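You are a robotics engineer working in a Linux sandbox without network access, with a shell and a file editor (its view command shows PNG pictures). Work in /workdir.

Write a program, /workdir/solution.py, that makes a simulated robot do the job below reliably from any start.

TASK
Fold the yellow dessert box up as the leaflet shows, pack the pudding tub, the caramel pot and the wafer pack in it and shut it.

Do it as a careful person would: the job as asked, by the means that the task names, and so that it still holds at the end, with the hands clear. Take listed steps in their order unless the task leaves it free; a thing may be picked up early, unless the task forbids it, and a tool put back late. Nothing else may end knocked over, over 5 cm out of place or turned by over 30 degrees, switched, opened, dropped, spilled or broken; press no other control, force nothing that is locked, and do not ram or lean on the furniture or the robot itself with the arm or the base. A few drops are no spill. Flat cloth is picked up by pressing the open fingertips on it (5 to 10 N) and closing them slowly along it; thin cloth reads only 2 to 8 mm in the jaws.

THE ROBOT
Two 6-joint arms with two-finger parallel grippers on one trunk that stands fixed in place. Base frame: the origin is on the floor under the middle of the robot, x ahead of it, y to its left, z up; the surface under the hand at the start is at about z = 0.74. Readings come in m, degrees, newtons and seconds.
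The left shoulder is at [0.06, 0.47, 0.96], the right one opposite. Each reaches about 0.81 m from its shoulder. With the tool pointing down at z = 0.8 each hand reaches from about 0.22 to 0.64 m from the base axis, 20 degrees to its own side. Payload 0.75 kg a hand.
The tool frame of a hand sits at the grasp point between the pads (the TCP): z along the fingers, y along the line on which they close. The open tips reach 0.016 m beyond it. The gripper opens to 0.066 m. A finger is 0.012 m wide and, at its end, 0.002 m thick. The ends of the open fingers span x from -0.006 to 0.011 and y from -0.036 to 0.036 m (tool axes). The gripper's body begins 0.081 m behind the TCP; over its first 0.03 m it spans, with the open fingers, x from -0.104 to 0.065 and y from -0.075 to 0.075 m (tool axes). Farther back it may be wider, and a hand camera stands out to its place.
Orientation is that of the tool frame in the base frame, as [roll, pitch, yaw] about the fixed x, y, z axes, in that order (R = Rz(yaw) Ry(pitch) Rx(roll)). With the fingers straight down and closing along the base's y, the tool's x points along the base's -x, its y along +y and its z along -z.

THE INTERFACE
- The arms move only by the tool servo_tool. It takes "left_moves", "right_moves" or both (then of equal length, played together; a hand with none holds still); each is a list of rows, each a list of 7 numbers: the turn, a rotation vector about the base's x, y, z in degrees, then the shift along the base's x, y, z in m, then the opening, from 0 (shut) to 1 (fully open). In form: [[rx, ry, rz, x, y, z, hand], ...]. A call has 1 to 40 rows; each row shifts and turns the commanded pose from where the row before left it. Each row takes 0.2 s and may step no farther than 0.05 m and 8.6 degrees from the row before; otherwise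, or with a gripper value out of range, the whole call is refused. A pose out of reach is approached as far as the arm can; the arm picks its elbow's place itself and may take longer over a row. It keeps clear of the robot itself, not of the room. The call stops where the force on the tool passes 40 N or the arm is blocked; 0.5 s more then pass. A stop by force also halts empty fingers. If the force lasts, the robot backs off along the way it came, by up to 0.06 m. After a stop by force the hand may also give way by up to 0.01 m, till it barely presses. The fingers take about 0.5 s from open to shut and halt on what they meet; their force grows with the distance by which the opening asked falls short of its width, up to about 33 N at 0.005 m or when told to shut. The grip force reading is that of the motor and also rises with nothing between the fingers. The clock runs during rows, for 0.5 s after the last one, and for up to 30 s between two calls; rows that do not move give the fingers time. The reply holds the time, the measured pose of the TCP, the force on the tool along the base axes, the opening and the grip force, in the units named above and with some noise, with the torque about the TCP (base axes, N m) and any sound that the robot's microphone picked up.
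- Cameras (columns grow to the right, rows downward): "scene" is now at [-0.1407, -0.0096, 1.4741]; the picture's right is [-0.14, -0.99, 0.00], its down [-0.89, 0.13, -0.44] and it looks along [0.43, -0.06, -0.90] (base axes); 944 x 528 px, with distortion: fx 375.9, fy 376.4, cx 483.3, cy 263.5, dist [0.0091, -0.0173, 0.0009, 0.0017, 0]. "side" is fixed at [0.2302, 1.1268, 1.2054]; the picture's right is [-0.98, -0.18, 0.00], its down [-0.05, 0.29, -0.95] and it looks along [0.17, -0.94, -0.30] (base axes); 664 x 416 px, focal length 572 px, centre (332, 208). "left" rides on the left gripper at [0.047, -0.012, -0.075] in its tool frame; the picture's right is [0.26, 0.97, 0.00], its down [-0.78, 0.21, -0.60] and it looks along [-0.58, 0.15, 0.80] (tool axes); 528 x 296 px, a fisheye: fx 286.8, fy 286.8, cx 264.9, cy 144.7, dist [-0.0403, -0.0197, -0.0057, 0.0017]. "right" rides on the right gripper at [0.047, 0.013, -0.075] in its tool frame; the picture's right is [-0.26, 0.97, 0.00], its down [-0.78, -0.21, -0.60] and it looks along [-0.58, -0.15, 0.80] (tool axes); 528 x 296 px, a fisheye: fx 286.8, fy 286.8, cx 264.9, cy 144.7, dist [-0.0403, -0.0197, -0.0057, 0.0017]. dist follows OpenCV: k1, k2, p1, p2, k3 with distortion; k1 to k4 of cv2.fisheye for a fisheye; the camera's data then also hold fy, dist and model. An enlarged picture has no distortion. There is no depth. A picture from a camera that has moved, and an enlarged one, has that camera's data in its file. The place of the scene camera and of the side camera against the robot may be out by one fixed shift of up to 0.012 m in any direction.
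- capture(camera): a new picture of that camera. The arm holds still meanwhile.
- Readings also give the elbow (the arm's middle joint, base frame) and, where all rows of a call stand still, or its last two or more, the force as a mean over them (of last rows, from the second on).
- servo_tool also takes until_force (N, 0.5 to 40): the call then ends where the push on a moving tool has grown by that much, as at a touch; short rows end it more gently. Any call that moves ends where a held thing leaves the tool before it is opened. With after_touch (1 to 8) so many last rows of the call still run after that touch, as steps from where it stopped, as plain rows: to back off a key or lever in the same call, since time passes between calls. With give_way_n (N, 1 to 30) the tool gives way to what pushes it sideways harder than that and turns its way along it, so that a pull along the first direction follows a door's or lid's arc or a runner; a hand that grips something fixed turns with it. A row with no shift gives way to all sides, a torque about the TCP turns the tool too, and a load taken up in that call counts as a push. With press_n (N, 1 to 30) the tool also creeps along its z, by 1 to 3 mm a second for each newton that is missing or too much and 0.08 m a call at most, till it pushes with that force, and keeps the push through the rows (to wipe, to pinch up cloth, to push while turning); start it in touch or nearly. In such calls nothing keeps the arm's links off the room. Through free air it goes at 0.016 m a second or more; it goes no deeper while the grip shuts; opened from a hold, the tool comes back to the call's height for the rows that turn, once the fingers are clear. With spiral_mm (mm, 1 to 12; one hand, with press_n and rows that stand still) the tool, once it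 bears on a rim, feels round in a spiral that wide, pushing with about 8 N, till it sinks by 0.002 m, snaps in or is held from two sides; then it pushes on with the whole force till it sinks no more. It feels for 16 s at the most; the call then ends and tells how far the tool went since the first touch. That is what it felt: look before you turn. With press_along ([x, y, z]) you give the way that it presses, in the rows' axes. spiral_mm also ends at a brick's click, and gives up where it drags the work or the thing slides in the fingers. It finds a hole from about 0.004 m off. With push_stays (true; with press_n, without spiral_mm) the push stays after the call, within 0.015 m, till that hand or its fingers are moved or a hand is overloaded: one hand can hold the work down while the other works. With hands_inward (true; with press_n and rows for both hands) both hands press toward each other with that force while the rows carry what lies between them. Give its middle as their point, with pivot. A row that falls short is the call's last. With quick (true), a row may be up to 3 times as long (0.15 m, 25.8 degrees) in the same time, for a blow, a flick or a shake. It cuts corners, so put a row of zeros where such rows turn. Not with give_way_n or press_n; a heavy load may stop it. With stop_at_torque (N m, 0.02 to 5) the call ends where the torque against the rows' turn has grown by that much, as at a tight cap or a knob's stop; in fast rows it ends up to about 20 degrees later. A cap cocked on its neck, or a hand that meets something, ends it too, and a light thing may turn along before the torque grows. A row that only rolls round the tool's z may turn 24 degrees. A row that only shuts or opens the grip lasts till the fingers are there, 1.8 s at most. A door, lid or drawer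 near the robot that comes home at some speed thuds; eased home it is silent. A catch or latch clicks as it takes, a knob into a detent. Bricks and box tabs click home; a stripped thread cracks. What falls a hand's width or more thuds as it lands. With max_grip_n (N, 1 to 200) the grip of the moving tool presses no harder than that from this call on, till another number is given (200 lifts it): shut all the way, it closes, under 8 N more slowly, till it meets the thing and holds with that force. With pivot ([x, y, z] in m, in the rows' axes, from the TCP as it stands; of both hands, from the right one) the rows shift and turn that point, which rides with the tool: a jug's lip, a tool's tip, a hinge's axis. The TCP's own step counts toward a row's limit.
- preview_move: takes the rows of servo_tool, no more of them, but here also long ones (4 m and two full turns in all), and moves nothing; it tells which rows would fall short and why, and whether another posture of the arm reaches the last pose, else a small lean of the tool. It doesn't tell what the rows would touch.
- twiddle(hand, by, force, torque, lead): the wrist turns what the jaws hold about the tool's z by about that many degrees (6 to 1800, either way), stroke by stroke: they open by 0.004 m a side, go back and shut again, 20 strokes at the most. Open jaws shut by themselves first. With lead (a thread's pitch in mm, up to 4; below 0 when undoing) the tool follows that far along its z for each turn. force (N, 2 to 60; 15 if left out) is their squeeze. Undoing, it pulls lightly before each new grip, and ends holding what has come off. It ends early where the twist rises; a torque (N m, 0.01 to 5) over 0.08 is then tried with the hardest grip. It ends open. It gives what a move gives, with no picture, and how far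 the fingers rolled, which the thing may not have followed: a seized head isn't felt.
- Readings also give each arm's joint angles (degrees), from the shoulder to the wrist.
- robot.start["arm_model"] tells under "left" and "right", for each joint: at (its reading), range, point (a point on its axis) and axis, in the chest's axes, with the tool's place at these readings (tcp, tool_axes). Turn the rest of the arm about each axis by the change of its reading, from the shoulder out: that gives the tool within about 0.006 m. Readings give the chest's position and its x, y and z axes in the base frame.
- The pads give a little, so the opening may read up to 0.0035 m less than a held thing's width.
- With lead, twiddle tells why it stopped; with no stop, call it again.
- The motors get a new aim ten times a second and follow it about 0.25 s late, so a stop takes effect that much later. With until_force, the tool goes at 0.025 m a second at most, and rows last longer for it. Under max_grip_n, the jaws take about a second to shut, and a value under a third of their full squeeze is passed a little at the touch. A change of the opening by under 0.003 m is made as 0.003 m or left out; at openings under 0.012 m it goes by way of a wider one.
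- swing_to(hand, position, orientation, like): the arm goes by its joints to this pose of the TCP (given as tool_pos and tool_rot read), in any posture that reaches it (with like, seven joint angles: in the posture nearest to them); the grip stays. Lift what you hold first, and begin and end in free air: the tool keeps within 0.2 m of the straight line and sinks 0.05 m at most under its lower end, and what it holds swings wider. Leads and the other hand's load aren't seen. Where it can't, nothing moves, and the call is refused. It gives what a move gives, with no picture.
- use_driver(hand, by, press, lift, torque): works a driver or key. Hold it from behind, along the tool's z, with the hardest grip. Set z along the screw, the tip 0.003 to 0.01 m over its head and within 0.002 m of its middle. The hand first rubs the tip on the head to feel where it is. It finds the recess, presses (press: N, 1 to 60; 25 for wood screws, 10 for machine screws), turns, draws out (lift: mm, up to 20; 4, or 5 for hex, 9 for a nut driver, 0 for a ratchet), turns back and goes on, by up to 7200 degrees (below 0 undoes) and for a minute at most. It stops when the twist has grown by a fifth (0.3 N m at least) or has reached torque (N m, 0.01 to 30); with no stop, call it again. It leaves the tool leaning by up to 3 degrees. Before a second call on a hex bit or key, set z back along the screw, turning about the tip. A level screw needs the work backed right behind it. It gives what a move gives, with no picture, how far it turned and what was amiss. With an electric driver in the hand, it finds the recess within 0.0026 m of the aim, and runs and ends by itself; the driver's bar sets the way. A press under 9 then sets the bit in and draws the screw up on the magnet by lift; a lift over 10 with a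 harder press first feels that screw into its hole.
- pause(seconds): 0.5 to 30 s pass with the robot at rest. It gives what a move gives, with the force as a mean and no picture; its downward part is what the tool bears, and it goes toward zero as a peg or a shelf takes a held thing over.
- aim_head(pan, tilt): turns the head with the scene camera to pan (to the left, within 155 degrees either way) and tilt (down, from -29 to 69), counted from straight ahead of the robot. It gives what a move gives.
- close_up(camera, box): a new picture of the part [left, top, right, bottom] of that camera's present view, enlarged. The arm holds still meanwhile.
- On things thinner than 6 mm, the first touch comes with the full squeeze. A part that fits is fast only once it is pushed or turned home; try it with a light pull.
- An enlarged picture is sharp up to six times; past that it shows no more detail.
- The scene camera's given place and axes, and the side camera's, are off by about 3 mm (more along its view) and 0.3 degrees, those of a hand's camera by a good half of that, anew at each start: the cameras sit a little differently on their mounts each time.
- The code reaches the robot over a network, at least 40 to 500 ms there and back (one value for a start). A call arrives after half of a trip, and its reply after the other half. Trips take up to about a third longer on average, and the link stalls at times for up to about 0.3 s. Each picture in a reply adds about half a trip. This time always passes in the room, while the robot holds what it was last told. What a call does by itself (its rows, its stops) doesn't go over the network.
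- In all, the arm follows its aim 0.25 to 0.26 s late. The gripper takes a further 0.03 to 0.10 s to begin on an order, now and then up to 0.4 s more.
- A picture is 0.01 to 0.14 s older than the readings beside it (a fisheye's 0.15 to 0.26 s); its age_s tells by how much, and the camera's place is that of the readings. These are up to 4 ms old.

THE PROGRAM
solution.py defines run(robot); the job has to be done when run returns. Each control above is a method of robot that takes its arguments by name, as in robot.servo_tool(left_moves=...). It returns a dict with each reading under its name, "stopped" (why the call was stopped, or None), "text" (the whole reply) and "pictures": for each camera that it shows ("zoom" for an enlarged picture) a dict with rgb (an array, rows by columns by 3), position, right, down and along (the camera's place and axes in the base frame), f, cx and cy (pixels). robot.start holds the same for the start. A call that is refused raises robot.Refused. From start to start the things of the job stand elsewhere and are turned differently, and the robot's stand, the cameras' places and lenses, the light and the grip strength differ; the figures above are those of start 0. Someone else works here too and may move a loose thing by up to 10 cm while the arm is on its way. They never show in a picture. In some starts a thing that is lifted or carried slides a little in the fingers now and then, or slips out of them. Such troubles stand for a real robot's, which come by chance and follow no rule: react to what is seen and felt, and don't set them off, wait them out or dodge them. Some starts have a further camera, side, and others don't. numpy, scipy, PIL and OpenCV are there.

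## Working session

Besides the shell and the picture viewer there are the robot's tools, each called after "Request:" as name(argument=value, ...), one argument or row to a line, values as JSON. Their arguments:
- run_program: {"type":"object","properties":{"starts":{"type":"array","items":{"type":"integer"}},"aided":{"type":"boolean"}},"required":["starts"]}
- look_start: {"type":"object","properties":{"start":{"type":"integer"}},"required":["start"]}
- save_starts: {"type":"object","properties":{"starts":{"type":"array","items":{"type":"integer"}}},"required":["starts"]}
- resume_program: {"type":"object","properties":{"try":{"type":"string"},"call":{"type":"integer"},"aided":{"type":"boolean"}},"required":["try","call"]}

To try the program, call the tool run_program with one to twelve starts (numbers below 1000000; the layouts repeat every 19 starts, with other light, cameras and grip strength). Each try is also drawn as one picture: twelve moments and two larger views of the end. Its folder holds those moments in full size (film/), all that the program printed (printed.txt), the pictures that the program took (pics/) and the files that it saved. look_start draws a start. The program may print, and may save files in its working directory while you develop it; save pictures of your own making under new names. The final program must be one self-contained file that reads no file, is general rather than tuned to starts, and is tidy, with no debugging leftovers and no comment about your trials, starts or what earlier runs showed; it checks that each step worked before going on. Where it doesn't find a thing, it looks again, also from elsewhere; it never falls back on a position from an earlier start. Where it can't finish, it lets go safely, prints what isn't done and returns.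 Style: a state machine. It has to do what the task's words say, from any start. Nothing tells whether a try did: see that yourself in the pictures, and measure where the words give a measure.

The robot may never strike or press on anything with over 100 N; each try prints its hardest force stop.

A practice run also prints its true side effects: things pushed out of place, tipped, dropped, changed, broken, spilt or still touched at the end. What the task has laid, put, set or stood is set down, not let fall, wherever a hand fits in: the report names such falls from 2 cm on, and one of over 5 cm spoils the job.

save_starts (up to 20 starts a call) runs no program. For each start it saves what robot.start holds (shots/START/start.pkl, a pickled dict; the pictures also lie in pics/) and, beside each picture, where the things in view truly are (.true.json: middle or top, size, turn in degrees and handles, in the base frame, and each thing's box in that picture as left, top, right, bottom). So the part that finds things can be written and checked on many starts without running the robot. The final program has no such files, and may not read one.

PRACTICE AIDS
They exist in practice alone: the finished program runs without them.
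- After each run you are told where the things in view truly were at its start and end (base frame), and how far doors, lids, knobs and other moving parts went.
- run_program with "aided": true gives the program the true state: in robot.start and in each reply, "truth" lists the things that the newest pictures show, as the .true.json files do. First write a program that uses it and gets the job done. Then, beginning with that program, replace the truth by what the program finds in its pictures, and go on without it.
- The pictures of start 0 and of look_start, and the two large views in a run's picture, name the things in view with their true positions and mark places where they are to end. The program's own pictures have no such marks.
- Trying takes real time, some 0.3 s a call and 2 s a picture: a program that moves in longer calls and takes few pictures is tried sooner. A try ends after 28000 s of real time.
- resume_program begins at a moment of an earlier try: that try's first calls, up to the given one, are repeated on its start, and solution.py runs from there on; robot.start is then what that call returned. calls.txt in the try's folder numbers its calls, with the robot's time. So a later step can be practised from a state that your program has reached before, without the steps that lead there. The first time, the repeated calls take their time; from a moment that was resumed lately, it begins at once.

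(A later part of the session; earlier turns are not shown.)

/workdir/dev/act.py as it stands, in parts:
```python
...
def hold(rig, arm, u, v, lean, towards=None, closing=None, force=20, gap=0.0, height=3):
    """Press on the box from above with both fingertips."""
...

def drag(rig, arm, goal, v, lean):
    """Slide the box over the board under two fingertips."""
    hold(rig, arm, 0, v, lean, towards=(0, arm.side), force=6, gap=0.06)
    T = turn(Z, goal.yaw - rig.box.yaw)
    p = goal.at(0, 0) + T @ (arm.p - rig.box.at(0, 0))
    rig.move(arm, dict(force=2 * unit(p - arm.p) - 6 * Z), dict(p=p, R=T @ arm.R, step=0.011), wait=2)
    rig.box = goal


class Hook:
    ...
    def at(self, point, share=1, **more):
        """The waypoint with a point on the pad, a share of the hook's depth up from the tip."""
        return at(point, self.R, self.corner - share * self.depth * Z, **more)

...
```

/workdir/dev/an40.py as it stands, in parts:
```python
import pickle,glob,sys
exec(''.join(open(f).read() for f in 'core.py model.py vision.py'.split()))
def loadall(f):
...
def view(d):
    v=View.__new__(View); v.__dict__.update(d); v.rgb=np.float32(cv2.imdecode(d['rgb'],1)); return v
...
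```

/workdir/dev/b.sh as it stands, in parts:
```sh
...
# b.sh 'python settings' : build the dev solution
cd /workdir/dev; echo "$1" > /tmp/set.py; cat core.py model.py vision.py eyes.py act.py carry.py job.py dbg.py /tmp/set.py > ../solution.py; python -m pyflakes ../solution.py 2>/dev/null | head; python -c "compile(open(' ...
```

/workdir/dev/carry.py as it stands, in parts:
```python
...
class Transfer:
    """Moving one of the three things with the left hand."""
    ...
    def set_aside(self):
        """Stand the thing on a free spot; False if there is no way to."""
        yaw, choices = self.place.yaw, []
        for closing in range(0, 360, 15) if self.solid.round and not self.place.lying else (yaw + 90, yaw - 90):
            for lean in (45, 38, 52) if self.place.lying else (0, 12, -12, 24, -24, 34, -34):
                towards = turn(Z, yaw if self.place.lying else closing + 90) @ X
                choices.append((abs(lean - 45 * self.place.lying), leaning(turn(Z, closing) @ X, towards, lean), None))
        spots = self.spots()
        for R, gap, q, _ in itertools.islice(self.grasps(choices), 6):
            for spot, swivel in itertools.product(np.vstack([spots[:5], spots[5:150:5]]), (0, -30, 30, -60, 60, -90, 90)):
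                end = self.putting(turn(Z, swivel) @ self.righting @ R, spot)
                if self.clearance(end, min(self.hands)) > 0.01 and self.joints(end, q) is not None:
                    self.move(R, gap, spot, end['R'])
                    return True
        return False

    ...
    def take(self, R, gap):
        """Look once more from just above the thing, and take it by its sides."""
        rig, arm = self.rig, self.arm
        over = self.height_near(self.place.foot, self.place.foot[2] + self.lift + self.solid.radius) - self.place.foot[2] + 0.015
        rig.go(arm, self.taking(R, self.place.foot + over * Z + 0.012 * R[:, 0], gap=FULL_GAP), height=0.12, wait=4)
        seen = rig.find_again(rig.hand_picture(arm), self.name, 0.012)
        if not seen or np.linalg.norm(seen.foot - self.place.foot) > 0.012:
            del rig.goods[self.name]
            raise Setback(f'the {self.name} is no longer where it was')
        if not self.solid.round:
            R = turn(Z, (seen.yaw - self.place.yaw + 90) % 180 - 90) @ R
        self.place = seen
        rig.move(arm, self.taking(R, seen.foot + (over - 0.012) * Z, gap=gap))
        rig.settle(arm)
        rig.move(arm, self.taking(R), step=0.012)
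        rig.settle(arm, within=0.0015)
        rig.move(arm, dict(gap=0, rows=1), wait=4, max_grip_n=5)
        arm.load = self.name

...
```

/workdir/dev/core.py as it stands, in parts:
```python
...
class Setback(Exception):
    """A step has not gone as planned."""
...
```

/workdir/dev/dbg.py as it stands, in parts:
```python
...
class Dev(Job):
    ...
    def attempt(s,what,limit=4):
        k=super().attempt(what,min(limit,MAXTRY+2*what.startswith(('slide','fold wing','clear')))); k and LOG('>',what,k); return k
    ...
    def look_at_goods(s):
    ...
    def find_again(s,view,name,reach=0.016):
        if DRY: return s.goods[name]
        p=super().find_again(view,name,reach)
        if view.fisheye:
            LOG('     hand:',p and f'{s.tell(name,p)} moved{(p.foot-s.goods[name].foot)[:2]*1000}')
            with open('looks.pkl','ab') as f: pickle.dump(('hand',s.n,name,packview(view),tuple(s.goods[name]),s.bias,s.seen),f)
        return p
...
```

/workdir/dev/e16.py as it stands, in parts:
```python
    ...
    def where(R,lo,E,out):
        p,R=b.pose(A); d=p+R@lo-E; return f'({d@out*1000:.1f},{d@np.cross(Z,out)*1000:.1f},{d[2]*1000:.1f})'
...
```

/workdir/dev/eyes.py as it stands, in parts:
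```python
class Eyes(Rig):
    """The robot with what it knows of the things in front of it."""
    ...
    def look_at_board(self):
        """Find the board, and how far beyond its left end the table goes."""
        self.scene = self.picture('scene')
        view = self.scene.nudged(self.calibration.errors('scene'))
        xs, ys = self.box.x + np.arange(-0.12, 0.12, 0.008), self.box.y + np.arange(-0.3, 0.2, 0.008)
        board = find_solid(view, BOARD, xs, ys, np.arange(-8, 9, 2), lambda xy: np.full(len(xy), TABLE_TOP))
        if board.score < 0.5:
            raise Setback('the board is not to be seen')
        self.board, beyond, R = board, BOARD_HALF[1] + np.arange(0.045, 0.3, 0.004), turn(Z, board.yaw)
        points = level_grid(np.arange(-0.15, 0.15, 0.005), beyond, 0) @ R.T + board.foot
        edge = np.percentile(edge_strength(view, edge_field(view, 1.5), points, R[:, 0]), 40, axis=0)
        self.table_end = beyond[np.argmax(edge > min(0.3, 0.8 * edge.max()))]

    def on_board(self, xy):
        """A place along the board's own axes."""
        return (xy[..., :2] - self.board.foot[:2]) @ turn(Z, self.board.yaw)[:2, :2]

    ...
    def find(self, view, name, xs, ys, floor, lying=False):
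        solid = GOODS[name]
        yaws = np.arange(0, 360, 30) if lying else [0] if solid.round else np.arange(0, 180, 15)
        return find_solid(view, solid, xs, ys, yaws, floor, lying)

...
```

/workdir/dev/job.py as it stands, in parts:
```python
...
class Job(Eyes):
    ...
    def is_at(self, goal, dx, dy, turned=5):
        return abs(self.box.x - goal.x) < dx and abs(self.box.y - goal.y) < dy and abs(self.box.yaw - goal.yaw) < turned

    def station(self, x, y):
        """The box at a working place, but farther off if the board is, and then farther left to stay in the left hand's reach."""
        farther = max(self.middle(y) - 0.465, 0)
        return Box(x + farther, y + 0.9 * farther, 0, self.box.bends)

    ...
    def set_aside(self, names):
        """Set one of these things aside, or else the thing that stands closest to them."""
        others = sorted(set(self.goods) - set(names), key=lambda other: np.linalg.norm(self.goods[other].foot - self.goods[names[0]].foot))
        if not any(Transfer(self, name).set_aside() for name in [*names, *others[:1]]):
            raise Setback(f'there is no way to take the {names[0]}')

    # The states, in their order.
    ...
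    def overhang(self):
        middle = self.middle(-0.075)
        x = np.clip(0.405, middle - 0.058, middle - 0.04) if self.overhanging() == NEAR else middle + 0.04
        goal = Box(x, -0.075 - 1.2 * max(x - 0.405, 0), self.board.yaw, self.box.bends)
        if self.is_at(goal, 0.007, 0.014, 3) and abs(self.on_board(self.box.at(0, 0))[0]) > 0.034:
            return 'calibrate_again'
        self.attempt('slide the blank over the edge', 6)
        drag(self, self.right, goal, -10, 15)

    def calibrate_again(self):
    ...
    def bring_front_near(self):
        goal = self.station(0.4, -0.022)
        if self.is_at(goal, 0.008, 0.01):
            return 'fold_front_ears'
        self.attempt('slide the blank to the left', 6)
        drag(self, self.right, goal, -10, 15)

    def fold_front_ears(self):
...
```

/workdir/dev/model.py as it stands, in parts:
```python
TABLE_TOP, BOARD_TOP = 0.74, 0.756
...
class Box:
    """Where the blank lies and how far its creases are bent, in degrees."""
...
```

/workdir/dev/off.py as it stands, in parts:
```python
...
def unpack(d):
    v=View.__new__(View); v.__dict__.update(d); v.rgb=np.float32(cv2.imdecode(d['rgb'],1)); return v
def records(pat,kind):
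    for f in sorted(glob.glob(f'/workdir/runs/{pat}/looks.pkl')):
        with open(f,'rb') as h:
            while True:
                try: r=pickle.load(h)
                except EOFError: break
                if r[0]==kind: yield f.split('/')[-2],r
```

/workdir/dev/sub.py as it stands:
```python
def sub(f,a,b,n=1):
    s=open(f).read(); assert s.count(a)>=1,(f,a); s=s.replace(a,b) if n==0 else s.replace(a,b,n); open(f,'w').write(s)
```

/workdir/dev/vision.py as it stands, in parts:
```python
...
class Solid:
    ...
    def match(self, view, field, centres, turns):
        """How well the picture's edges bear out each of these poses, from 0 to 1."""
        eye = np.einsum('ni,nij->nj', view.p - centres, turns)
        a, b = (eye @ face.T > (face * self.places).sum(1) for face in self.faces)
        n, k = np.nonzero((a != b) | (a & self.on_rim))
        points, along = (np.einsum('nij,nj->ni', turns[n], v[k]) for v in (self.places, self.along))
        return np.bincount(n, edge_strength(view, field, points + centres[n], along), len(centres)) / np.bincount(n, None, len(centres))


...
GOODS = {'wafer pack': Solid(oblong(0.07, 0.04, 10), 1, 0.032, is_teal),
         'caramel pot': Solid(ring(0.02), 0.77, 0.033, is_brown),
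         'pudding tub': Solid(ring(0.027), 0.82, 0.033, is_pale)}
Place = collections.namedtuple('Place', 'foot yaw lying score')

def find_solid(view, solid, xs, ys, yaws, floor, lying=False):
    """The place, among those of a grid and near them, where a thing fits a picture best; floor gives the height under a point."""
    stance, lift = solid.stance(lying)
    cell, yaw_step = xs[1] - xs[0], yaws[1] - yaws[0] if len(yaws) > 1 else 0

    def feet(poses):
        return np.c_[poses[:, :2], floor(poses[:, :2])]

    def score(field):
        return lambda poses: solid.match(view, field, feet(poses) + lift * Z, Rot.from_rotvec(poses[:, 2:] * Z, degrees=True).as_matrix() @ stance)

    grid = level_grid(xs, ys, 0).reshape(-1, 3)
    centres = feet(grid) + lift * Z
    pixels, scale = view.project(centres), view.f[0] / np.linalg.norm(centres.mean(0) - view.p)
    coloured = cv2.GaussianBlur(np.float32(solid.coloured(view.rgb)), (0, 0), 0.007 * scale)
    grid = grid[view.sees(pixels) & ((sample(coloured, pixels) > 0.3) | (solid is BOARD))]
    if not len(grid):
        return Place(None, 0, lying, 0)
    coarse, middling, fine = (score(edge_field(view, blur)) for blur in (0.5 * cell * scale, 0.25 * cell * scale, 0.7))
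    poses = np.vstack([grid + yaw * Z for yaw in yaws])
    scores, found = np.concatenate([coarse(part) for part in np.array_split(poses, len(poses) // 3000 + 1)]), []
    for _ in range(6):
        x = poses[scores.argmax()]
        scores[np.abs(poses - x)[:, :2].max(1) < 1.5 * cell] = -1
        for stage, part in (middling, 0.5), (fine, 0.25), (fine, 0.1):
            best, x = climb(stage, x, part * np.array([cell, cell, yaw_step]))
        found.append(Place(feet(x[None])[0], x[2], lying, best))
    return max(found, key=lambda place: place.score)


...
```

```bash
cd /workdir/dev; cat dbg.py | head -170; cat an41.py; cat off.py
```

```text
import pickle, os, time, sys
np.set_printoptions(precision=1, suppress=True, linewidth=200)
DRY=bool(os.environ.get('DRYRUN')); WATCH=(); STOP=None; RESUME=None; CAM='scene'; AID=False; FRESH=True; MAXTRY=99; CHUNK=99; CALLS=(); SIDE=None; CROP={'roll_front_wall':(-100,100,15,130),'raise_back_wall':(-130,130,-285,-40)}
SH={'right side':'Sn','left side':'Sf','right front ear':'FEn','left front ear':'FEf','right back ear':'BEn','left back ear':'BEf','front wall':'F','wall top':'T','inner wall':'I','back wall':'B','lid':'L','lid flap':'Fl','right lid wing':'Wn','left lid wing':'Wf'}
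PN={'Sn':('side',-1),'Sf':('side',1),'FEn':('front ear',-1),'FEf':('front ear',1),'BEn':('back ear',-1),'BEf':('back ear',1),'F':'front','T':'rim','I':'inner','B':'back','L':'lid','Fl':'flap','Wn':('wing',-1),'Wf':('wing',1)}
NP={v:k for k,v in PN.items()}
def truth(r): return {t['name'].replace('yellow dessert box ',''):t for t in r.get('truth',[])}
def LOG(*a):
    with open('log.txt','a') as f: print(*a,file=f)
def packview(v): return dict(v.__dict__,rgb=cv2.imencode('.png',np.uint8(v.rgb))[1])
def _grid(x,y,z,h=0.006):
    g=np.stack(np.meshgrid(*[np.linspace(a,b,int((b-a)/h)+2) for a,b in(x,y,z)],indexing='ij'),-1); m=np.ones(g.shape[:3],bool); m[1:-1,1:-1,1:-1]=0; return g[m]
BODY=np.vstack([_grid(*b) for b in(((-.03,.035),(-.075,.075),(-.102,-.081)),((-.03,.03),(-.03,.03),(-.24,-.1)),((-.104,-.03),(-.024,.024),(-.15,-.095)),((.035,.065),(-.03,.03),(-.1,-.066)))])
def fingers(gap,d0=0):
    P=[]
    for d in np.arange(d0,0.097,0.005):
        w=0.0055+min(d*.34,.0215)-.007*(d>.072); t=0.002+min(d*.37,.019)
        for x in np.linspace(-w,w,5):
            for y in(0,t/2,t): P+=[(0.0025+x,s*(gap/2+y),0.016-d) for s in(1,-1)]
    return np.array(P)
def cloud(arm,q,gap,d0=0):
    p,R,pts,_=arm.chain.links(q); fa=[]
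    for a,b in((pts[2],pts[4]),):
        d=unit(b-a); e=unit(np.cross(d,Z)); f=np.cross(d,e)
        fa+=[a+(b-a)*t+0.032*(np.cos(k)*e+np.sin(k)*f) for t in np.linspace(0,1.08,30) for k in np.arange(12)*np.pi/6]
    return np.vstack([BODY@R.T+p,fa]),fingers(gap,d0)@R.T+p
_PC={}; SIGNS=np.array(list(itertools.product((-1,1),repeat=6))); PHMAX=float(os.environ.get("PH",30))
def boxcloud(box):
    out=[];nm=[]
    for k,(_,_,_,poly) in PANELS.items():
        if k not in _PC:
            poly=np.array(poly,np.float32); g=_grid(*zip(poly.min(0),poly.max(0)),(0,0.1),4); g=g[g[:,2]==0]; _PC[k]=np.array([p for p in g if cv2.pointPolygonTest(poly,(float(p[0]),float(p[1])),True)>=-.5])/1000
        R,t=box.place(k); out.append(_PC[k]@R.T+t); nm+=[k]*len(_PC[k])
    return np.vstack(out),nm

class Dev(Job):
    side_ok=True
    def __init__(s,robot):
        s.robot=robot; RESUME or super().__init__(robot); s.n=0; s.T={}; s.seen={}; s.worst={}; s.last=None; s.inwatch=False; s.t0=time.time(); s.T.update(truth(robot.start)); s.bias=np.zeros(2)
        if RESUME:
            ds=[]
            for run,n in RESUME:
                with open(f'/workdir/runs/{run}/snap.pkl','rb') as f:
                    while (d:=pickle.load(f))['n']!=n: pass
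                ds.append(d)
            if DRY: d=next(d for d,(run,n) in zip(ds,RESUME) if run.endswith('start'+sys.argv[1]))
            else: d=min(ds,key=lambda d:np.abs(np.subtract(d['reading']['left_joint angles']+d['reading']['right_joint angles']+[d['reading']['time']],robot.start['left_joint angles']+robot.start['right_joint angles']+[robot.start['time']])).sum())
            d['tries']=collections.Counter() if FRESH else d['tries']
            def obj(c,d): o=c.__new__(c); o.__dict__.update(d); return o
            s.__dict__.update(d); s.box=Box(**d['box']); s.calibration=obj(Calibration,d['calibration']); s.scene=obj(View,d['scene'])
            s.board=Place(*d['board']); s.goods={k:Place(*v) for k,v in d['goods'].items()}
            for h in('left','right'): a=obj(Arm,d[h]); a.chain=obj(Chain,a.chain); a.nominal=obj(Chain,a.nominal); setattr(s,h,a)
            s.pics={k:dict(v,rgb=np.zeros((296,528,3))) for k,v in d['pics'].items()}; robot.start['pictures']=dict(robot.start.get('pictures') or {},**s.pics); s.t0=time.time()
        else: s.pics={k:dict(v,rgb=None) for k,v in robot.start['pictures'].items() if k!='scene'}
    def snap(s):
        if not s.board: return
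        d={k:v for k,v in s.__dict__.items() if k not in('robot','last')}; d['reading']={k:v for k,v in s.reading.items() if k!='pictures'}
        d.update(box=s.box.__dict__,calibration=s.calibration.__dict__,scene=dict(s.scene.__dict__,rgb=None),board=tuple(s.board),goods={k:tuple(v) for k,v in s.goods.items()})
        for a in s.left,s.right: d[a.name]=dict(a.__dict__,path=None,chain=a.chain.__dict__,nominal=a.nominal.__dict__)
        with open('snap.pkl','ab') as f: pickle.dump(d,f)
    def call(s,tool,**k):
        s.n+=1; r=super().call(tool,**k)
        if r.get('pictures') and 'truth' in r: s.seen=truth(r); s.T.update(s.seen)
        if s.state in CALLS and tool=='servo_tool':
            for a in s.left,s.right:
                if a.name+'_moves' in k:
                    q=s.joints(a)-a.offset; qt=a.nominal.solve(*a.told,q)[0]
                    LOG(f'     c{s.n}',a.name[0],len(k[a.name+'_moves']),np.degrees(q).round().astype(int),'told-q',np.degrees(qt-q),'F',np.round(r[a.name+'_contact_force']).astype(int),[l[:200] for l in r['text'].split('\n') if not re.match(r'(left_|right_|time|chest|head)',l)][:3])
        for h in re.findall(r'heard: (.*)',r['text']): LOG('   ~',s.n,h[:100])
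        if r['stopped'] or 'out of reach' in r['text']:
            LOG('   !',s.n,(r['stopped'] or [l for l in r['text'].split('\n') if 'out of reach' in l][0][:300]).split(';')[0].split('(the read')[0].replace('the force on the tool passed its limit at','').replace('stopped in ',''),*[s.err(a) for a in(s.left,s.right) if not a.parked and 'left the' not in str(r['stopped'])])
            if 'left the' not in str(r['stopped']):
                for l in r['text'].split('\n'):
                    if re.search('back|touch|block',l): LOG('    ',l[:330])
        return r
    def truebox(s):
        b=s.seen.get('yellow dessert box')
        return b and Box(*b['centre'][:2],b['yaw']%360-180,{k:np.nan for k in HINGES}|{PN[SH[k]]:t['now'] for k,t in s.seen.items() if k in SH and 'now' in t})
    def withdraw(s):
        super().withdraw(); s.snap()
    def step(s):
        if s.state==STOP: s.state='done'; return
        st=s.state; super().step()
        if DRY:
            w=[f'{a}:{k}={v[0]*1000:.0f}{v[1]}' for (a,k),v in s.worst.items() if v[0]<(0.008 if k in('hand','deck','reach') else 0.004)]
            if w: print('HIT',st,' '.join(w))
            s.worst={}
    def attempt(s,what,limit=4):
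        k=super().attempt(what,min(limit,MAXTRY+2*what.startswith(('slide','fold wing','clear')))); k and LOG('>',what,k); return k
    def close_up(s,*a,**k): s.last=super().close_up(*a,**k); return s.last
    def look_at_box(s):
        if DRY: return
        guess=s.box; n=s.n; t=time.process_time()
        try: super().look_at_box()
        finally:
            b=s.box; tb=s.truebox(); f=lambda k:f'{NP[k]}={b.bends[k]:.0f}'+(f'/{tb.bends[k]:.0f}' if tb and abs(tb.bends[k]-b.bends[k])>3 else '')
            LOG(f'[{n}] {s.state} {b.x:.3f} {b.y:.3f} {b.yaw:.1f}',f'd{np.array([b.x-tb.x,b.y-tb.y])*1000-s.bias}' if tb and np.abs(np.array([b.x-tb.x,b.y-tb.y])*1000-s.bias).max()>2 else '',*map(f,s.loose),*[f'({NP[k]}{v:.0f})' for k,v in tb.bends.items() if k not in s.loose and abs(v-b.bends[k])>13] if tb else '')
            with open('looks.pkl','ab') as f: pickle.dump(('box',n,s.state,packview(s.last),guess.__dict__,list(s.loose),tb and tb.__dict__,s.bias,s.seen),f)
    def tell(s,k,p):
        t=s.seen.get(k); return f'{k[:3]}({p.foot[0]:.3f},{p.foot[1]:.3f}{",L" if p.lying else ""}) s{p.score:.2f}'+(f' d{(p.foot[:2]-t["centre"][:2])*1000-s.bias}' if t else '')
    def look_at_goods(s):
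        if DRY:
            if not s.goods: s.goods={k:Place(np.r_[t['centre'][:2],t['foot_top_z'][0]],90 if t['tilt']>45 else t['yaw'],t['tilt']>45,1) for k,t in s.T.items() if k in GOODS}
            return
        old={k:p.foot for k,p in s.goods.items()}; super().look_at_goods()
        new=[s.tell(k,p) for k,p in s.goods.items() if k not in old or np.linalg.norm(p.foot-old[k])>0.002 or s.state=='pack']+[k+' MISSING' for k in GOODS if k not in s.goods]
        if new:
            LOG('    ',*new)
            with open('looks.pkl','ab') as f: pickle.dump(('goods',s.n,s.state,packview(s.last),s.box.__dict__,tuple(s.board),s.table_end,s.bias,s.seen),f)
    def find_again(s,view,name,reach=0.016):
        if DRY: return s.goods[name]
        p=super().find_again(view,name,reach)
        if view.fisheye:
            LOG('     hand:',p and f'{s.tell(name,p)} moved{(p.foot-s.goods[name].foot)[:2]*1000}')
            with open('looks.pkl','ab') as f: pickle.dump(('hand',s.n,name,packview(view),tuple(s.goods[name]),s.bias,s.seen),f)
        return p
    def search_blank(s):
        if not DRY: return super().search_blank()
        b=s.T['yellow dessert box']; s.box=Box(*b['centre'][:2],b['yaw']%360-180); s.scene=View(s.robot.start['pictures']['scene'])
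    def calibrate(s):
        if DRY: return
        super().calibrate(); b=s.T.get('yellow dessert box'); c=s.calibration
        if b: s.bias=(np.array([s.box.x,s.box.y])-b['centre'][:2])*1000
        LOG('   cal bias',s.bias,'res',len(c.log),max(c.log),)
    def look_at_board(s):
        if DRY: t=s.T['white prep board']; s.board=Place(np.r_[t['centre'][:2],TABLE_TOP],t['yaw']+90,False,1); s.table_end=0.57; return
        super().look_at_board(); t=s.seen.get('white prep board'); LOG(f'   board {s.board.foot[:2]*1000} {s.board.yaw:.1f} s{s.board.score:.2f} end {s.table_end:.3f}',(s.board.foot[:2]-t['centre'][:2])*1000-s.bias if t else '')
    def err(s,a):
        p,R=s.pose(a); r=s.reading
        return f"{a.name[0]}@{s.box.measure(a.p+a.R@tip()).round().astype(int)} e{np.round((p-a.p)*1000).astype(int)} F{np.round(r[a.name+'_contact_force']).astype(int)} g{1000*s.gap(a):.1f}"
    def play(s,aims,wait=0,**o):
        n=max(map(len,aims.values()))
        if s.state in WATCH and not o.get('quick') and n>CHUNK and not DRY:
            for i in range(0,n,CHUNK):
                for a in aims: a.q,a.p,a.R,a.force,a.gap=a.path[min(i+CHUNK,len(a.path))-1] if a.path and len(aims[a])>1 else (a.q,a.p,a.R,a.force,a.gap)
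                s.play({a:v[i:i+CHUNK] or v[-1:] for a,v in aims.items()},wait if i+CHUNK>=n else 0,**o)
            return
        super().play(aims,wait,**o)
        if DRY:
            for a in aims:
                if len(aims[a])>1: s.check(a)
        elif s.state in WATCH and not o.get('quick') and max(map(len,aims.values()))>1:
            c=CROP.get(s.state); Eyes.close_up(s,np.array([s.box.at(u,v,h) for u in c[:2] for v in c[2:] for h in(0,70)]) if c else s.box.corners()); tb=s.truebox()
            if SIDE and s.side_ok:
                try: s.robot.close_up(camera='side',box=SIDE); s.n+=1
                except s.robot.Refused: s.side_ok=False; s.n+=1
            LOG(f'   .{s.n}',*[s.err(a) for a in(s.left,s.right) if not a.parked],f'box {tb.x:.3f} {tb.y:.3f} {tb.yaw:.0f}' if tb else '',*[f'{NP[k]}{v:.0f}' for k,v in tb.bends.items() if k in s.loose and v==v] if tb else '')
    def check(s,arm):
        o=s.left if arm is s.right else s.right; O=cKDTree(np.vstack(cloud(o,o.q,o.gap))); BC=None
        if s.box: bc,nm=boxcloud(s.box); BC=cKDTree(bc)
        else: return
        G={k:cKDTree(GOODS[k].surface(p)) for k,p in s.goods.items() if not(arm.load or s.state in('pack','clear_space'))}
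        for q,p,R,f,g in arm.path:
            body,fi=cloud(arm,q,g,0.06); al=np.vstack([body,fingers(g)@R.T+p]); d,i=BC.query(np.vstack([body,fi]),distance_upper_bound=0.02); j=d.argmin()
            vals={'hand':O.query(al,distance_upper_bound=0.02)[0].min(),'board':body[:,2].min()-BOARD_TOP-0.01,'deck':np.maximum(al[:,0]-0.19,al[:,2]-0.833).min(),
                  'reach':arm.chain.slack(p,R)+0.003,'lim':np.degrees(np.minimum(q-arm.chain.limits[:,0],arm.chain.limits[:,1]-q)[[0,1,3,4,5]].min())/1000,'wrist':np.degrees(q[4])/1000-0.015}
            _,_,pts,ax=arm.chain.links(q); J=np.vstack([cross(ax,p-pts).T,ax.T]); A=np.linalg.inv(J.T)[:3]*(FRICTION*STIFFNESS)
            ph=np.linalg.norm(SIGNS@A.T+f,axis=1).max(); vals['FORCE']=(PHMAX-ph)/1000+0.004
            if os.environ.get('TRACE')==s.state: print(s.n,arm.name[0],np.degrees(q).round(),'slack %.0f ph %.0f'%(1000*arm.chain.slack(p,R),ph),s.box.measure(p).round())
            for k,t in G.items(): vals[k[:3]]=t.query(al,distance_upper_bound=0.02)[0].min()-0.004
            if d[j]<1: vals[NP.get(nm[i[j]],'base')]=d[j]
            for k,v in vals.items():
                key=(arm.name[0],k); s.worst[key]=min(s.worst.get(key,(1,)),(v,'@%d,%d,%d'%tuple(s.box.measure(p))))
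if DRY: lid_is_flush=lambda *a:True; Eyes.close_up=lambda *a,**k:None; Transfer.holds=lambda s:True; Rig.gap=lambda s,a:max(a.gap,0.009)
def run(robot):
    j=Dev(robot); j.work(); LOG('END',j.state,j.n,round(time.time()-j.t0)); print(j.state,j.n,{k:v for k,v in j.tries.items() if v>1})
from off import *
rows=[]
for run,r in records('06*','hand')+records('07*','hand'):
    _,n,name,pv,last,bias,seen=r; v=unpack(pv); last=Place(*last); span=np.arange(-.012,.013,.004); solid=GOODS[name]
    yaws=np.arange(0,360,30) if last.lying else [0] if solid.round else np.arange(0,180,15)
    p=find_solid(v,solid,last.foot[0]+span,last.foot[1]+span,yaws,lambda xy:np.full(len(xy),last.foot[2]),last.lying)
    t=seen.get(name); off=np.linalg.norm(last.foot[:2]-t['centre'][:2]-bias/1000)*1000 if t else 999
    rows.append((off>10,name[:3],round(p.score,2),round(last.score,2),run[:3]+run[9:],n,round(off),None if p.foot is None else round(1000*np.linalg.norm(p.foot-last.foot),1)))
for k in('waf','car','pud'): print(k,'present',sorted((r[2],r[-1]) for r in rows if r[1]==k and not r[0])[:6],max(r[-1] or 0 for r in rows if r[1]==k and not r[0]))
for r in rows: r[0] and print(r)
"""offline helpers: records from looks.pkl"""
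import pickle,glob,cv2,numpy as np,os,sys
src=''.join(open(f'/workdir/dev/{f}.py').read() for f in('core','model','vision','eyes','act','carry','job')); exec(src)
np.set_printoptions(precision=1,suppress=True,linewidth=200)
def unpack(d):
    v=View.__new__(View); v.__dict__.update(d); v.rgb=np.float32(cv2.imdecode(d['rgb'],1)); return v
def records(pat,kind):
    for f in sorted(glob.glob(f'/workdir/runs/{pat}/looks.pkl')):
        with open(f,'rb') as h:
            while True:
                try: r=pickle.load(h)
                except EOFError: break
                if r[0]==kind: yield f.split('/')[-2],r
```

```bash
cd /workdir; cut -c1-200 runs/076_start34/log.txt | head -60
```

```text
   cal bias [-0.7  0.2] res 17 3.7
   board [442.3   3.2] 0.0 s0.82 end 0.581 
     waf(0.515,0.340) s0.85 d[1.  0.4] car(0.326,0.237) s0.83 d[0.8 0.4] pud(0.446,0.231) s0.76 d[-0.4 -1. ]
[41] survey 0.442 0.005 0.3 
[47] overhang 0.404 -0.068 4.5 
> slide the blank over the edge 1
[55] overhang 0.404 -0.075 4.8 
> slide the blank over the edge 2
[63] overhang 0.399 -0.074 4.8 
> slide the blank over the edge 3
[70] overhang 0.406 -0.078 4.5 
> slide the blank over the edge 4
[79] overhang 0.396 -0.070 4.1 
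> slide the blank over the edge 5
[88] overhang 0.407 -0.080 4.0 
END overhang 90 259
```

```bash
cd /workdir/dev; sed -i "s/records('06\*','hand')+records('07\*','hand')/[*records('06*','hand'),*records('07*','hand')]/" an41.py; timeout 500 python an41.py; grep -h "overhang\|bring_front" ../runs/07*/log.txt ../runs/068*/log.txt | cut -c1-60 | head -80
```

```text
waf present [(np.float64(0.69), np.float64(1.9)), (np.float64(0.72), np.float64(0.4)), (np.float64(0.72), np.float64(1.2)), (np.float64(0.75), np.float64(0.4)), (np.float64(0.75), np.float64(1.4)), (np.float64(0.75), np.float64(1.7))] 3.2
car present [(np.float64(0.77), np.float64(0.0)), (np.float64(0.77), np.float64(1.1)), (np.float64(0.78), np.float64(0.9)), (np.float64(0.78), np.float64(1.4)), (np.float64(0.79), np.float64(1.6)), (np.float64(0.8), np.float64(0.0))] 2.0
pud present [(np.float64(0.52), np.float64(2.0)), (np.float64(0.58), np.float64(0.7)), (np.float64(0.6), np.float64(1.5)), (np.float64(0.61), np.float64(1.1)), (np.float64(0.7), np.float64(1.4)), (np.float64(0.72), np.float64(0.4))] 3.1
(np.True_, 'waf', np.float64(0.42), np.float64(0.89), '06814', 79, 52, np.float64(30.3))
(np.True_, 'pud', np.float64(0.1), np.float64(0.78), '07620', 60, 94, np.float64(10.9))
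(np.True_, 'waf', 0, np.float64(0.82), '07629', 119, 73, None)
(np.True_, 'car', 0, np.float64(0.9), '07631', 373, 68, None)
(np.True_, 'pud', np.float64(0.49), np.float64(0.79), '07633', 58, 96, np.float64(46.4))
[113] overhang 0.409 -0.078 1.5 
[216] bring_front_near 0.404 -0.022 -0.7  Sn=62 Sf=63 FEf=-8
[64] overhang 0.409 -0.071 1.1 
[165] bring_front_near 0.402 -0.026 -0.6  Sn=66 Sf=67 FEf=-7
[85] overhang 0.441 -0.119 -0.7 
[182] bring_front_near 0.401 -0.025 -1.3  Sn=66 Sf=62 FEf=-6
[67] overhang 0.436 -0.106 3.6 
[169] bring_front_near 0.424 -0.003 -1.2  Sn=68 Sf=64 FEf=-9
[47] overhang 0.440 -0.117 -1.2 
[146] bring_front_near 0.400 -0.030 -2.6  Sn=68 Sf=61 FEf=-7
[97] overhang 0.402 -0.081 0.8 
[191] bring_front_near 0.403 -0.025 -1.1  Sn=68 Sf=66 FEf=-7
[107] overhang 0.408 -0.080 1.7 
[199] bring_front_near 0.399 -0.024 0.8  Sn=70 Sf=61 FEf=-5 
[99] overhang 0.425 -0.105 -0.5 
[198] bring_front_near 0.400 -0.025 -1.3  Sn=69 Sf=62 FEf=-4
[47] overhang 0.404 -0.068 4.5 
[55] overhang 0.404 -0.075 4.8 
[63] overhang 0.399 -0.074 4.8 
[70] overhang 0.406 -0.078 4.5 
[79] overhang 0.396 -0.070 4.1 
[88] overhang 0.407 -0.080 4.0 
END overhang 90 259
[109] overhang 0.406 -0.077 -0.0 
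[207] bring_front_near 0.400 -0.027 -1.3  Sn=72 Sf=67 FEf=-8
[101] overhang 0.439 -0.113 0.2 
[201] bring_front_near 0.428 -0.002 -1.5  Sn=61 Sf=68 FEf=-7
[84] overhang 0.435 -0.110 0.1 
[183] bring_front_near 0.401 -0.026 -1.5  Sn=65 Sf=62 FEf=-6
[86] overhang 0.443 -0.120 -1.7 
[189] bring_front_near 0.402 -0.030 -4.4  Sn=66 Sf=62 FEf=-5
[107] overhang 0.427 -0.107 -0.3 
[205] bring_front_near 0.400 -0.031 -2.6  Sn=70 Sf=60 FEf=-5
[105] overhang 0.407 -0.080 0.2 
[197] bring_front_near 0.401 -0.025 -1.2  Sn=71 Sf=66 FEf=-8
[100] overhang 0.401 -0.079 0.4 
[199] bring_front_near 0.402 -0.025 -1.4  Sn=74 Sf=67 FEf=-9
[78] overhang 0.401 -0.076 1.2 
[192] bring_front_near 0.403 -0.025 -0.5  Sn=77 Sf=64 FEf=-8
[107] overhang 0.401 -0.082 0.2 
[114] overhang 0.398 -0.081 0.0 
[208] bring_front_near 0.401 -0.028 -2.2  Sn=68 Sf=65 FEf=-7
[66] overhang 0.405 -0.075 1.3 
[170] bring_front_near 0.402 -0.025 -0.8  Sn=68 Sf=65 FEf=-7
```

```bash
cd /workdir/dev; cat sub.py; python - <<'EOF'
from sub import sub
sub('vision.py', "np.bincount(n, None, len(centres))", "(np.bincount(n, None, len(centres)) + 1e-9)")
sub('vision.py', '''    """The place, among those of a grid and near them, where a thing fits a picture best; floor gives the height under a point."""''',
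 '''    """The place, among those of a grid and near them, where a thing fits a picture best.
    floor gives the height under a point, or NaN where the thing cannot stand."""''')
sub('vision.py', "np.linalg.norm(centres.mean(0) - view.p)", "np.linalg.norm(np.nanmean(centres, 0) - view.p)")
sub('vision.py', '''def find_solid(view''', '''def level(height):
    return lambda xy: np.full(len(xy), height)


def find_solid(view''')
sub('eyes.py', "lambda xy: np.full(len(xy), TABLE_TOP))", "level(TABLE_TOP))")
s=open('eyes.py').read()
a=s.index("    def find_again("); b=s.index("    def look_at_goods(")
s=s[:a]+'''    def find_again(self, view, name, reach=0.016, needed=0.6):
        """A thing near the place where it was seen last, or None."""
        last, span = self.goods[name], np.arange(-reach, reach + 0.001, 0.004)
        place = self.find(view, name, last.foot[0] + span, last.foot[1] + span, level(last.foot[2]), last.lying)
        return place if place.score > min(needed, 0.85 * last.score) else None

    def find_anywhere(self, view, name, xs, ys):
        """A thing in the tray, whose walls hide some of it, or around it, standing or lying; or None."""
        def floor(xy):
            height = self.floor(xy, 0.002)
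            return np.where(height == self.floor(xy, GOODS[name].width / 2 - 0.006), height, np.nan)

        areas, found = [(xs, ys, floor, 0.6, 0)], [(0, None)]
        if self.box.bends['rim'] > 45:
            inside = self.box.x + np.arange(-0.072, 0.073, 0.004), self.box.y + np.arange(-0.048, 0.045, 0.004)
            areas.append((*inside, level(BOARD_TOP + 0.003), 0.42, 0.1))
        for *area, needed, hidden in areas:
            place = self.find(view, name, *area)
            if GOODS[name].round and place.score < 0.68:
                place = max(place, self.find(view, name, *area, lying=True), key=lambda p: p.score - 0.08 * p.lying)
            if place.score > needed:
                found.append((place.score + hidden, place))
        return max(found, key=lambda f: f[0])[1]

'''+s[b:]
open('eyes.py','w').write(s)
sub('carry.py', "self.name, 0.012)", "self.name, 0.012, 0.42)")
sub('carry.py', "(0, 12, -12, 24, -24, 34, -34)", "(0, 12, -12, 24, -24, 34, -34, 45, -45)")
sub('dbg.py', "def find_again(s,view,name,reach=0.016):", "def find_again(s,view,name,*a):")
sub('dbg.py', "super().find_again(view,name,reach)", "super().find_again(view,name,*a)")
sub('job.py', '''        """Set one of these things aside, or else the thing that stands closest to them."""
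        others = sorted(set(self.goods) - set(names), key=lambda other: np.linalg.norm(self.goods[other].foot - self.goods[names[0]].foot))
        if not any(Transfer(self, name).set_aside() for name in [*names, *others[:1]]):
            raise Setback(f'there is no way to take the {names[0]}')
''', '''        """Set one of these things aside, or else one that stands close to them. If there is no way to, they are looked for anew."""
        distance = {name: np.linalg.norm(place.foot - self.goods[names[0]].foot) for name, place in self.goods.items()}
        close = [name for name in sorted(distance, key=distance.get) if name not in names and distance[name] < 0.12]
        if not any(Transfer(self, name).set_aside() for name in names + close):
            del self.goods[names[0]]
            raise Setback(f'there is no way to take the {names[0]}')

    def slide_blank(self, goal):
        """Slide the blank by its base, or turn it by its lid if it is mainly askew."""
        if self.is_at(goal, 0.02, 0.025, 90) and abs(self.box.yaw - goal.yaw) > 3:
            drag(self, Box(self.box.x, self.box.y, goal.yaw, self.box.bends), -190)
        else:
            drag(self, goal, -10)
''')
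sub('job.py', '''        if self.is_at(goal, 0.007, 0.014, 3) and abs(self.on_board(self.box.at(0, 0))[0]) > 0.034:
            return 'calibrate_again'
        self.attempt('slide the blank over the edge', 6)
        drag(self, self.right, goal, -10, 15)
''', '''        ease = max(self.tries['slide the blank over the edge'] / 3, 1)
        if self.is_at(goal, 0.007 * ease, 0.014 * ease, 3 * ease) and abs(self.on_board(self.box.at(0, 0))[0]) > 0.034:
            return 'calibrate_again'
        self.attempt('slide the blank over the edge', 8)
        self.slide_blank(goal)
''')
sub('job.py', '''        goal = self.station(0.4, -0.022)
        if self.is_at(goal, 0.008, 0.01):
            return 'fold_front_ears'
        self.attempt('slide the blank to the left', 6)
        drag(self, self.right, goal, -10, 15)
''', '''        goal, ease = self.station(0.4, -0.022), max(self.tries['slide the blank to the left'] / 3, 1)
        if self.is_at(goal, 0.008 * ease, 0.01 * ease, 5 * ease):
            return 'fold_front_ears'
        self.attempt('slide the blank to the left', 6)
        self.slide_blank(goal)
''')
sub('act.py', '''def drag(rig, arm, goal, v, lean):
    """Slide the box over the board under two fingertips."""
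    hold(rig, arm, 0, v, lean, towards=(0, arm.side), force=6, gap=0.06)
''', '''def drag(rig, goal, v):
    """Slide the box over the board under the two right fingertips."""
    arm = rig.right
    hold(rig, arm, 0, v, 15, towards=(0, -1), force=6, gap=0.06)
''')
EOF
cat > an42.py <<'EOF'
from off import *
import warnings; warnings.simplefilter('error')
pat=sys.argv[1]
for run,r in records(pat,'goods'):
    _,n,state,pv,box,board,end,bias,seen=r
    if len(sys.argv)>2 and str(n) not in sys.argv[2:]: continue
    e=Eyes.__new__(Eyes); e.box=Box(**box); e.board=Place(*board); e.table_end=end; v=unpack(pv)
    if v.fisheye: continue
    x,y,_=e.board.foot; xs,ys=np.arange(x-0.22,x+0.22,0.004),np.arange(e.box.y-0.07,y+end,0.004); out=[]
    for k in GOODS:
        p=e.find_anywhere(v,k,xs,ys); t=seen.get(k)
        d=p and t and np.linalg.norm((p.foot[:2]-t['centre'][:2])*1000-bias)
        out.append(f'{k[:3]} '+(f's{p.score:.2f}{"L"*p.lying} z{p.foot[2]:.3f} d{d if d is None else round(d,1)}' if p else 'None')+(' <<<<' if not p or (d or 0)>4 else ''))
    print(run,n,state,*out,flush=True)
EOF
(timeout 560 python an42.py '076_start29' > /tmp/a29.txt 2>&1 &  timeout 560 python an42.py '076_start31' > /tmp/a31.txt 2>&1; wait); cat /tmp/a29.txt /tmp/a31.txt
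```

```text
def sub(f,a,b,n=1):
    s=open(f).read(); assert s.count(a)>=1,(f,a); s=s.replace(a,b) if n==0 else s.replace(a,b,n); open(f,'w').write(s)
076_start29 41 survey waf s0.86 z0.756 d2.1 car s0.84 z0.756 d0.4 pud s0.75 z0.756 d0.4
076_start29 65 clear_space waf s0.82 z0.740 d2.5 car s0.83 z0.756 d0.8 pud s0.75 z0.756 d0.4
076_start29 71 clear_space waf s0.83 z0.740 d2.3 car s0.83 z0.756 d0.8 pud s0.75 z0.756 d0.4
076_start29 77 clear_space waf s0.82 z0.740 d2.7 car s0.82 z0.756 d0.8 pud s0.76 z0.756 d0.4
076_start29 117 clear_space waf s0.82 z0.740 d2.7 car s0.83 z0.756 d0.6 pud s0.78 z0.740 d1.3
076_start29 123 clear_space waf s0.82 z0.740 d2.9 car s0.82 z0.756 d0.6 pud s0.77 z0.740 d1.1
076_start29 162 clear_space waf s0.82 z0.740 d2.6 car s0.82 z0.756 d0.8 pud s0.78 z0.740 d1.1
076_start29 180 clear_space waf s0.83 z0.740 d1.2 car s0.83 z0.756 d0.8 pud s0.78 z0.740 d1.1
076_start29 196 clear_space waf s0.83 z0.740 d1.8 car s0.83 z0.756 d0.8 pud s0.78 z0.740 d1.3
076_start29 239 clear_space waf s0.83 z0.740 d2.1 car s0.82 z0.756 d0.6 pud s0.77 z0.740 d1.5
076_start31 41 survey waf s0.89 z0.756 d1.9 car s0.81 z0.756 d1.0 pud s0.74 z0.756 d0.4
076_start31 75 clear_space waf s0.89 z0.740 d2.3 car s0.81 z0.756 d1.0 pud s0.81 z0.740 d1.0
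076_start31 92 clear_space waf s0.88 z0.740 d1.9 car s0.89 z0.740 d1.6 pud s0.80 z0.740 d1.0
076_start31 371 pack waf s0.89 z0.759 d1.5 car s0.90 z0.740 d1.7 pud s0.76 z0.740 d1.5
076_start31 377 pack waf s0.89 z0.759 d1.5 car s0.89 z0.740 d1.0 pud s0.78 z0.740 d1.2
076_start31 379 pack waf s0.89 z0.759 d1.5 car s0.89 z0.740 d1.0 pud s0.78 z0.740 d1.2
076_start31 381 pack waf s0.89 z0.759 d1.5 car s0.89 z0.740 d1.0 pud s0.78 z0.740 d1.7
076_start31 383 pack waf s0.89 z0.759 d1.5 car s0.89 z0.740 d1.0 pud s0.77 z0.740 d1.5
076_start31 385 pack waf s0.88 z0.759 d1.5 car s0.89 z0.740 d1.0 pud s0.78 z0.740 d1.2
076_start31 387 pack waf s0.89 z0.759 d1.5 car s0.89 z0.740 d1.0 pud s0.78 z0.740 d1.2
```

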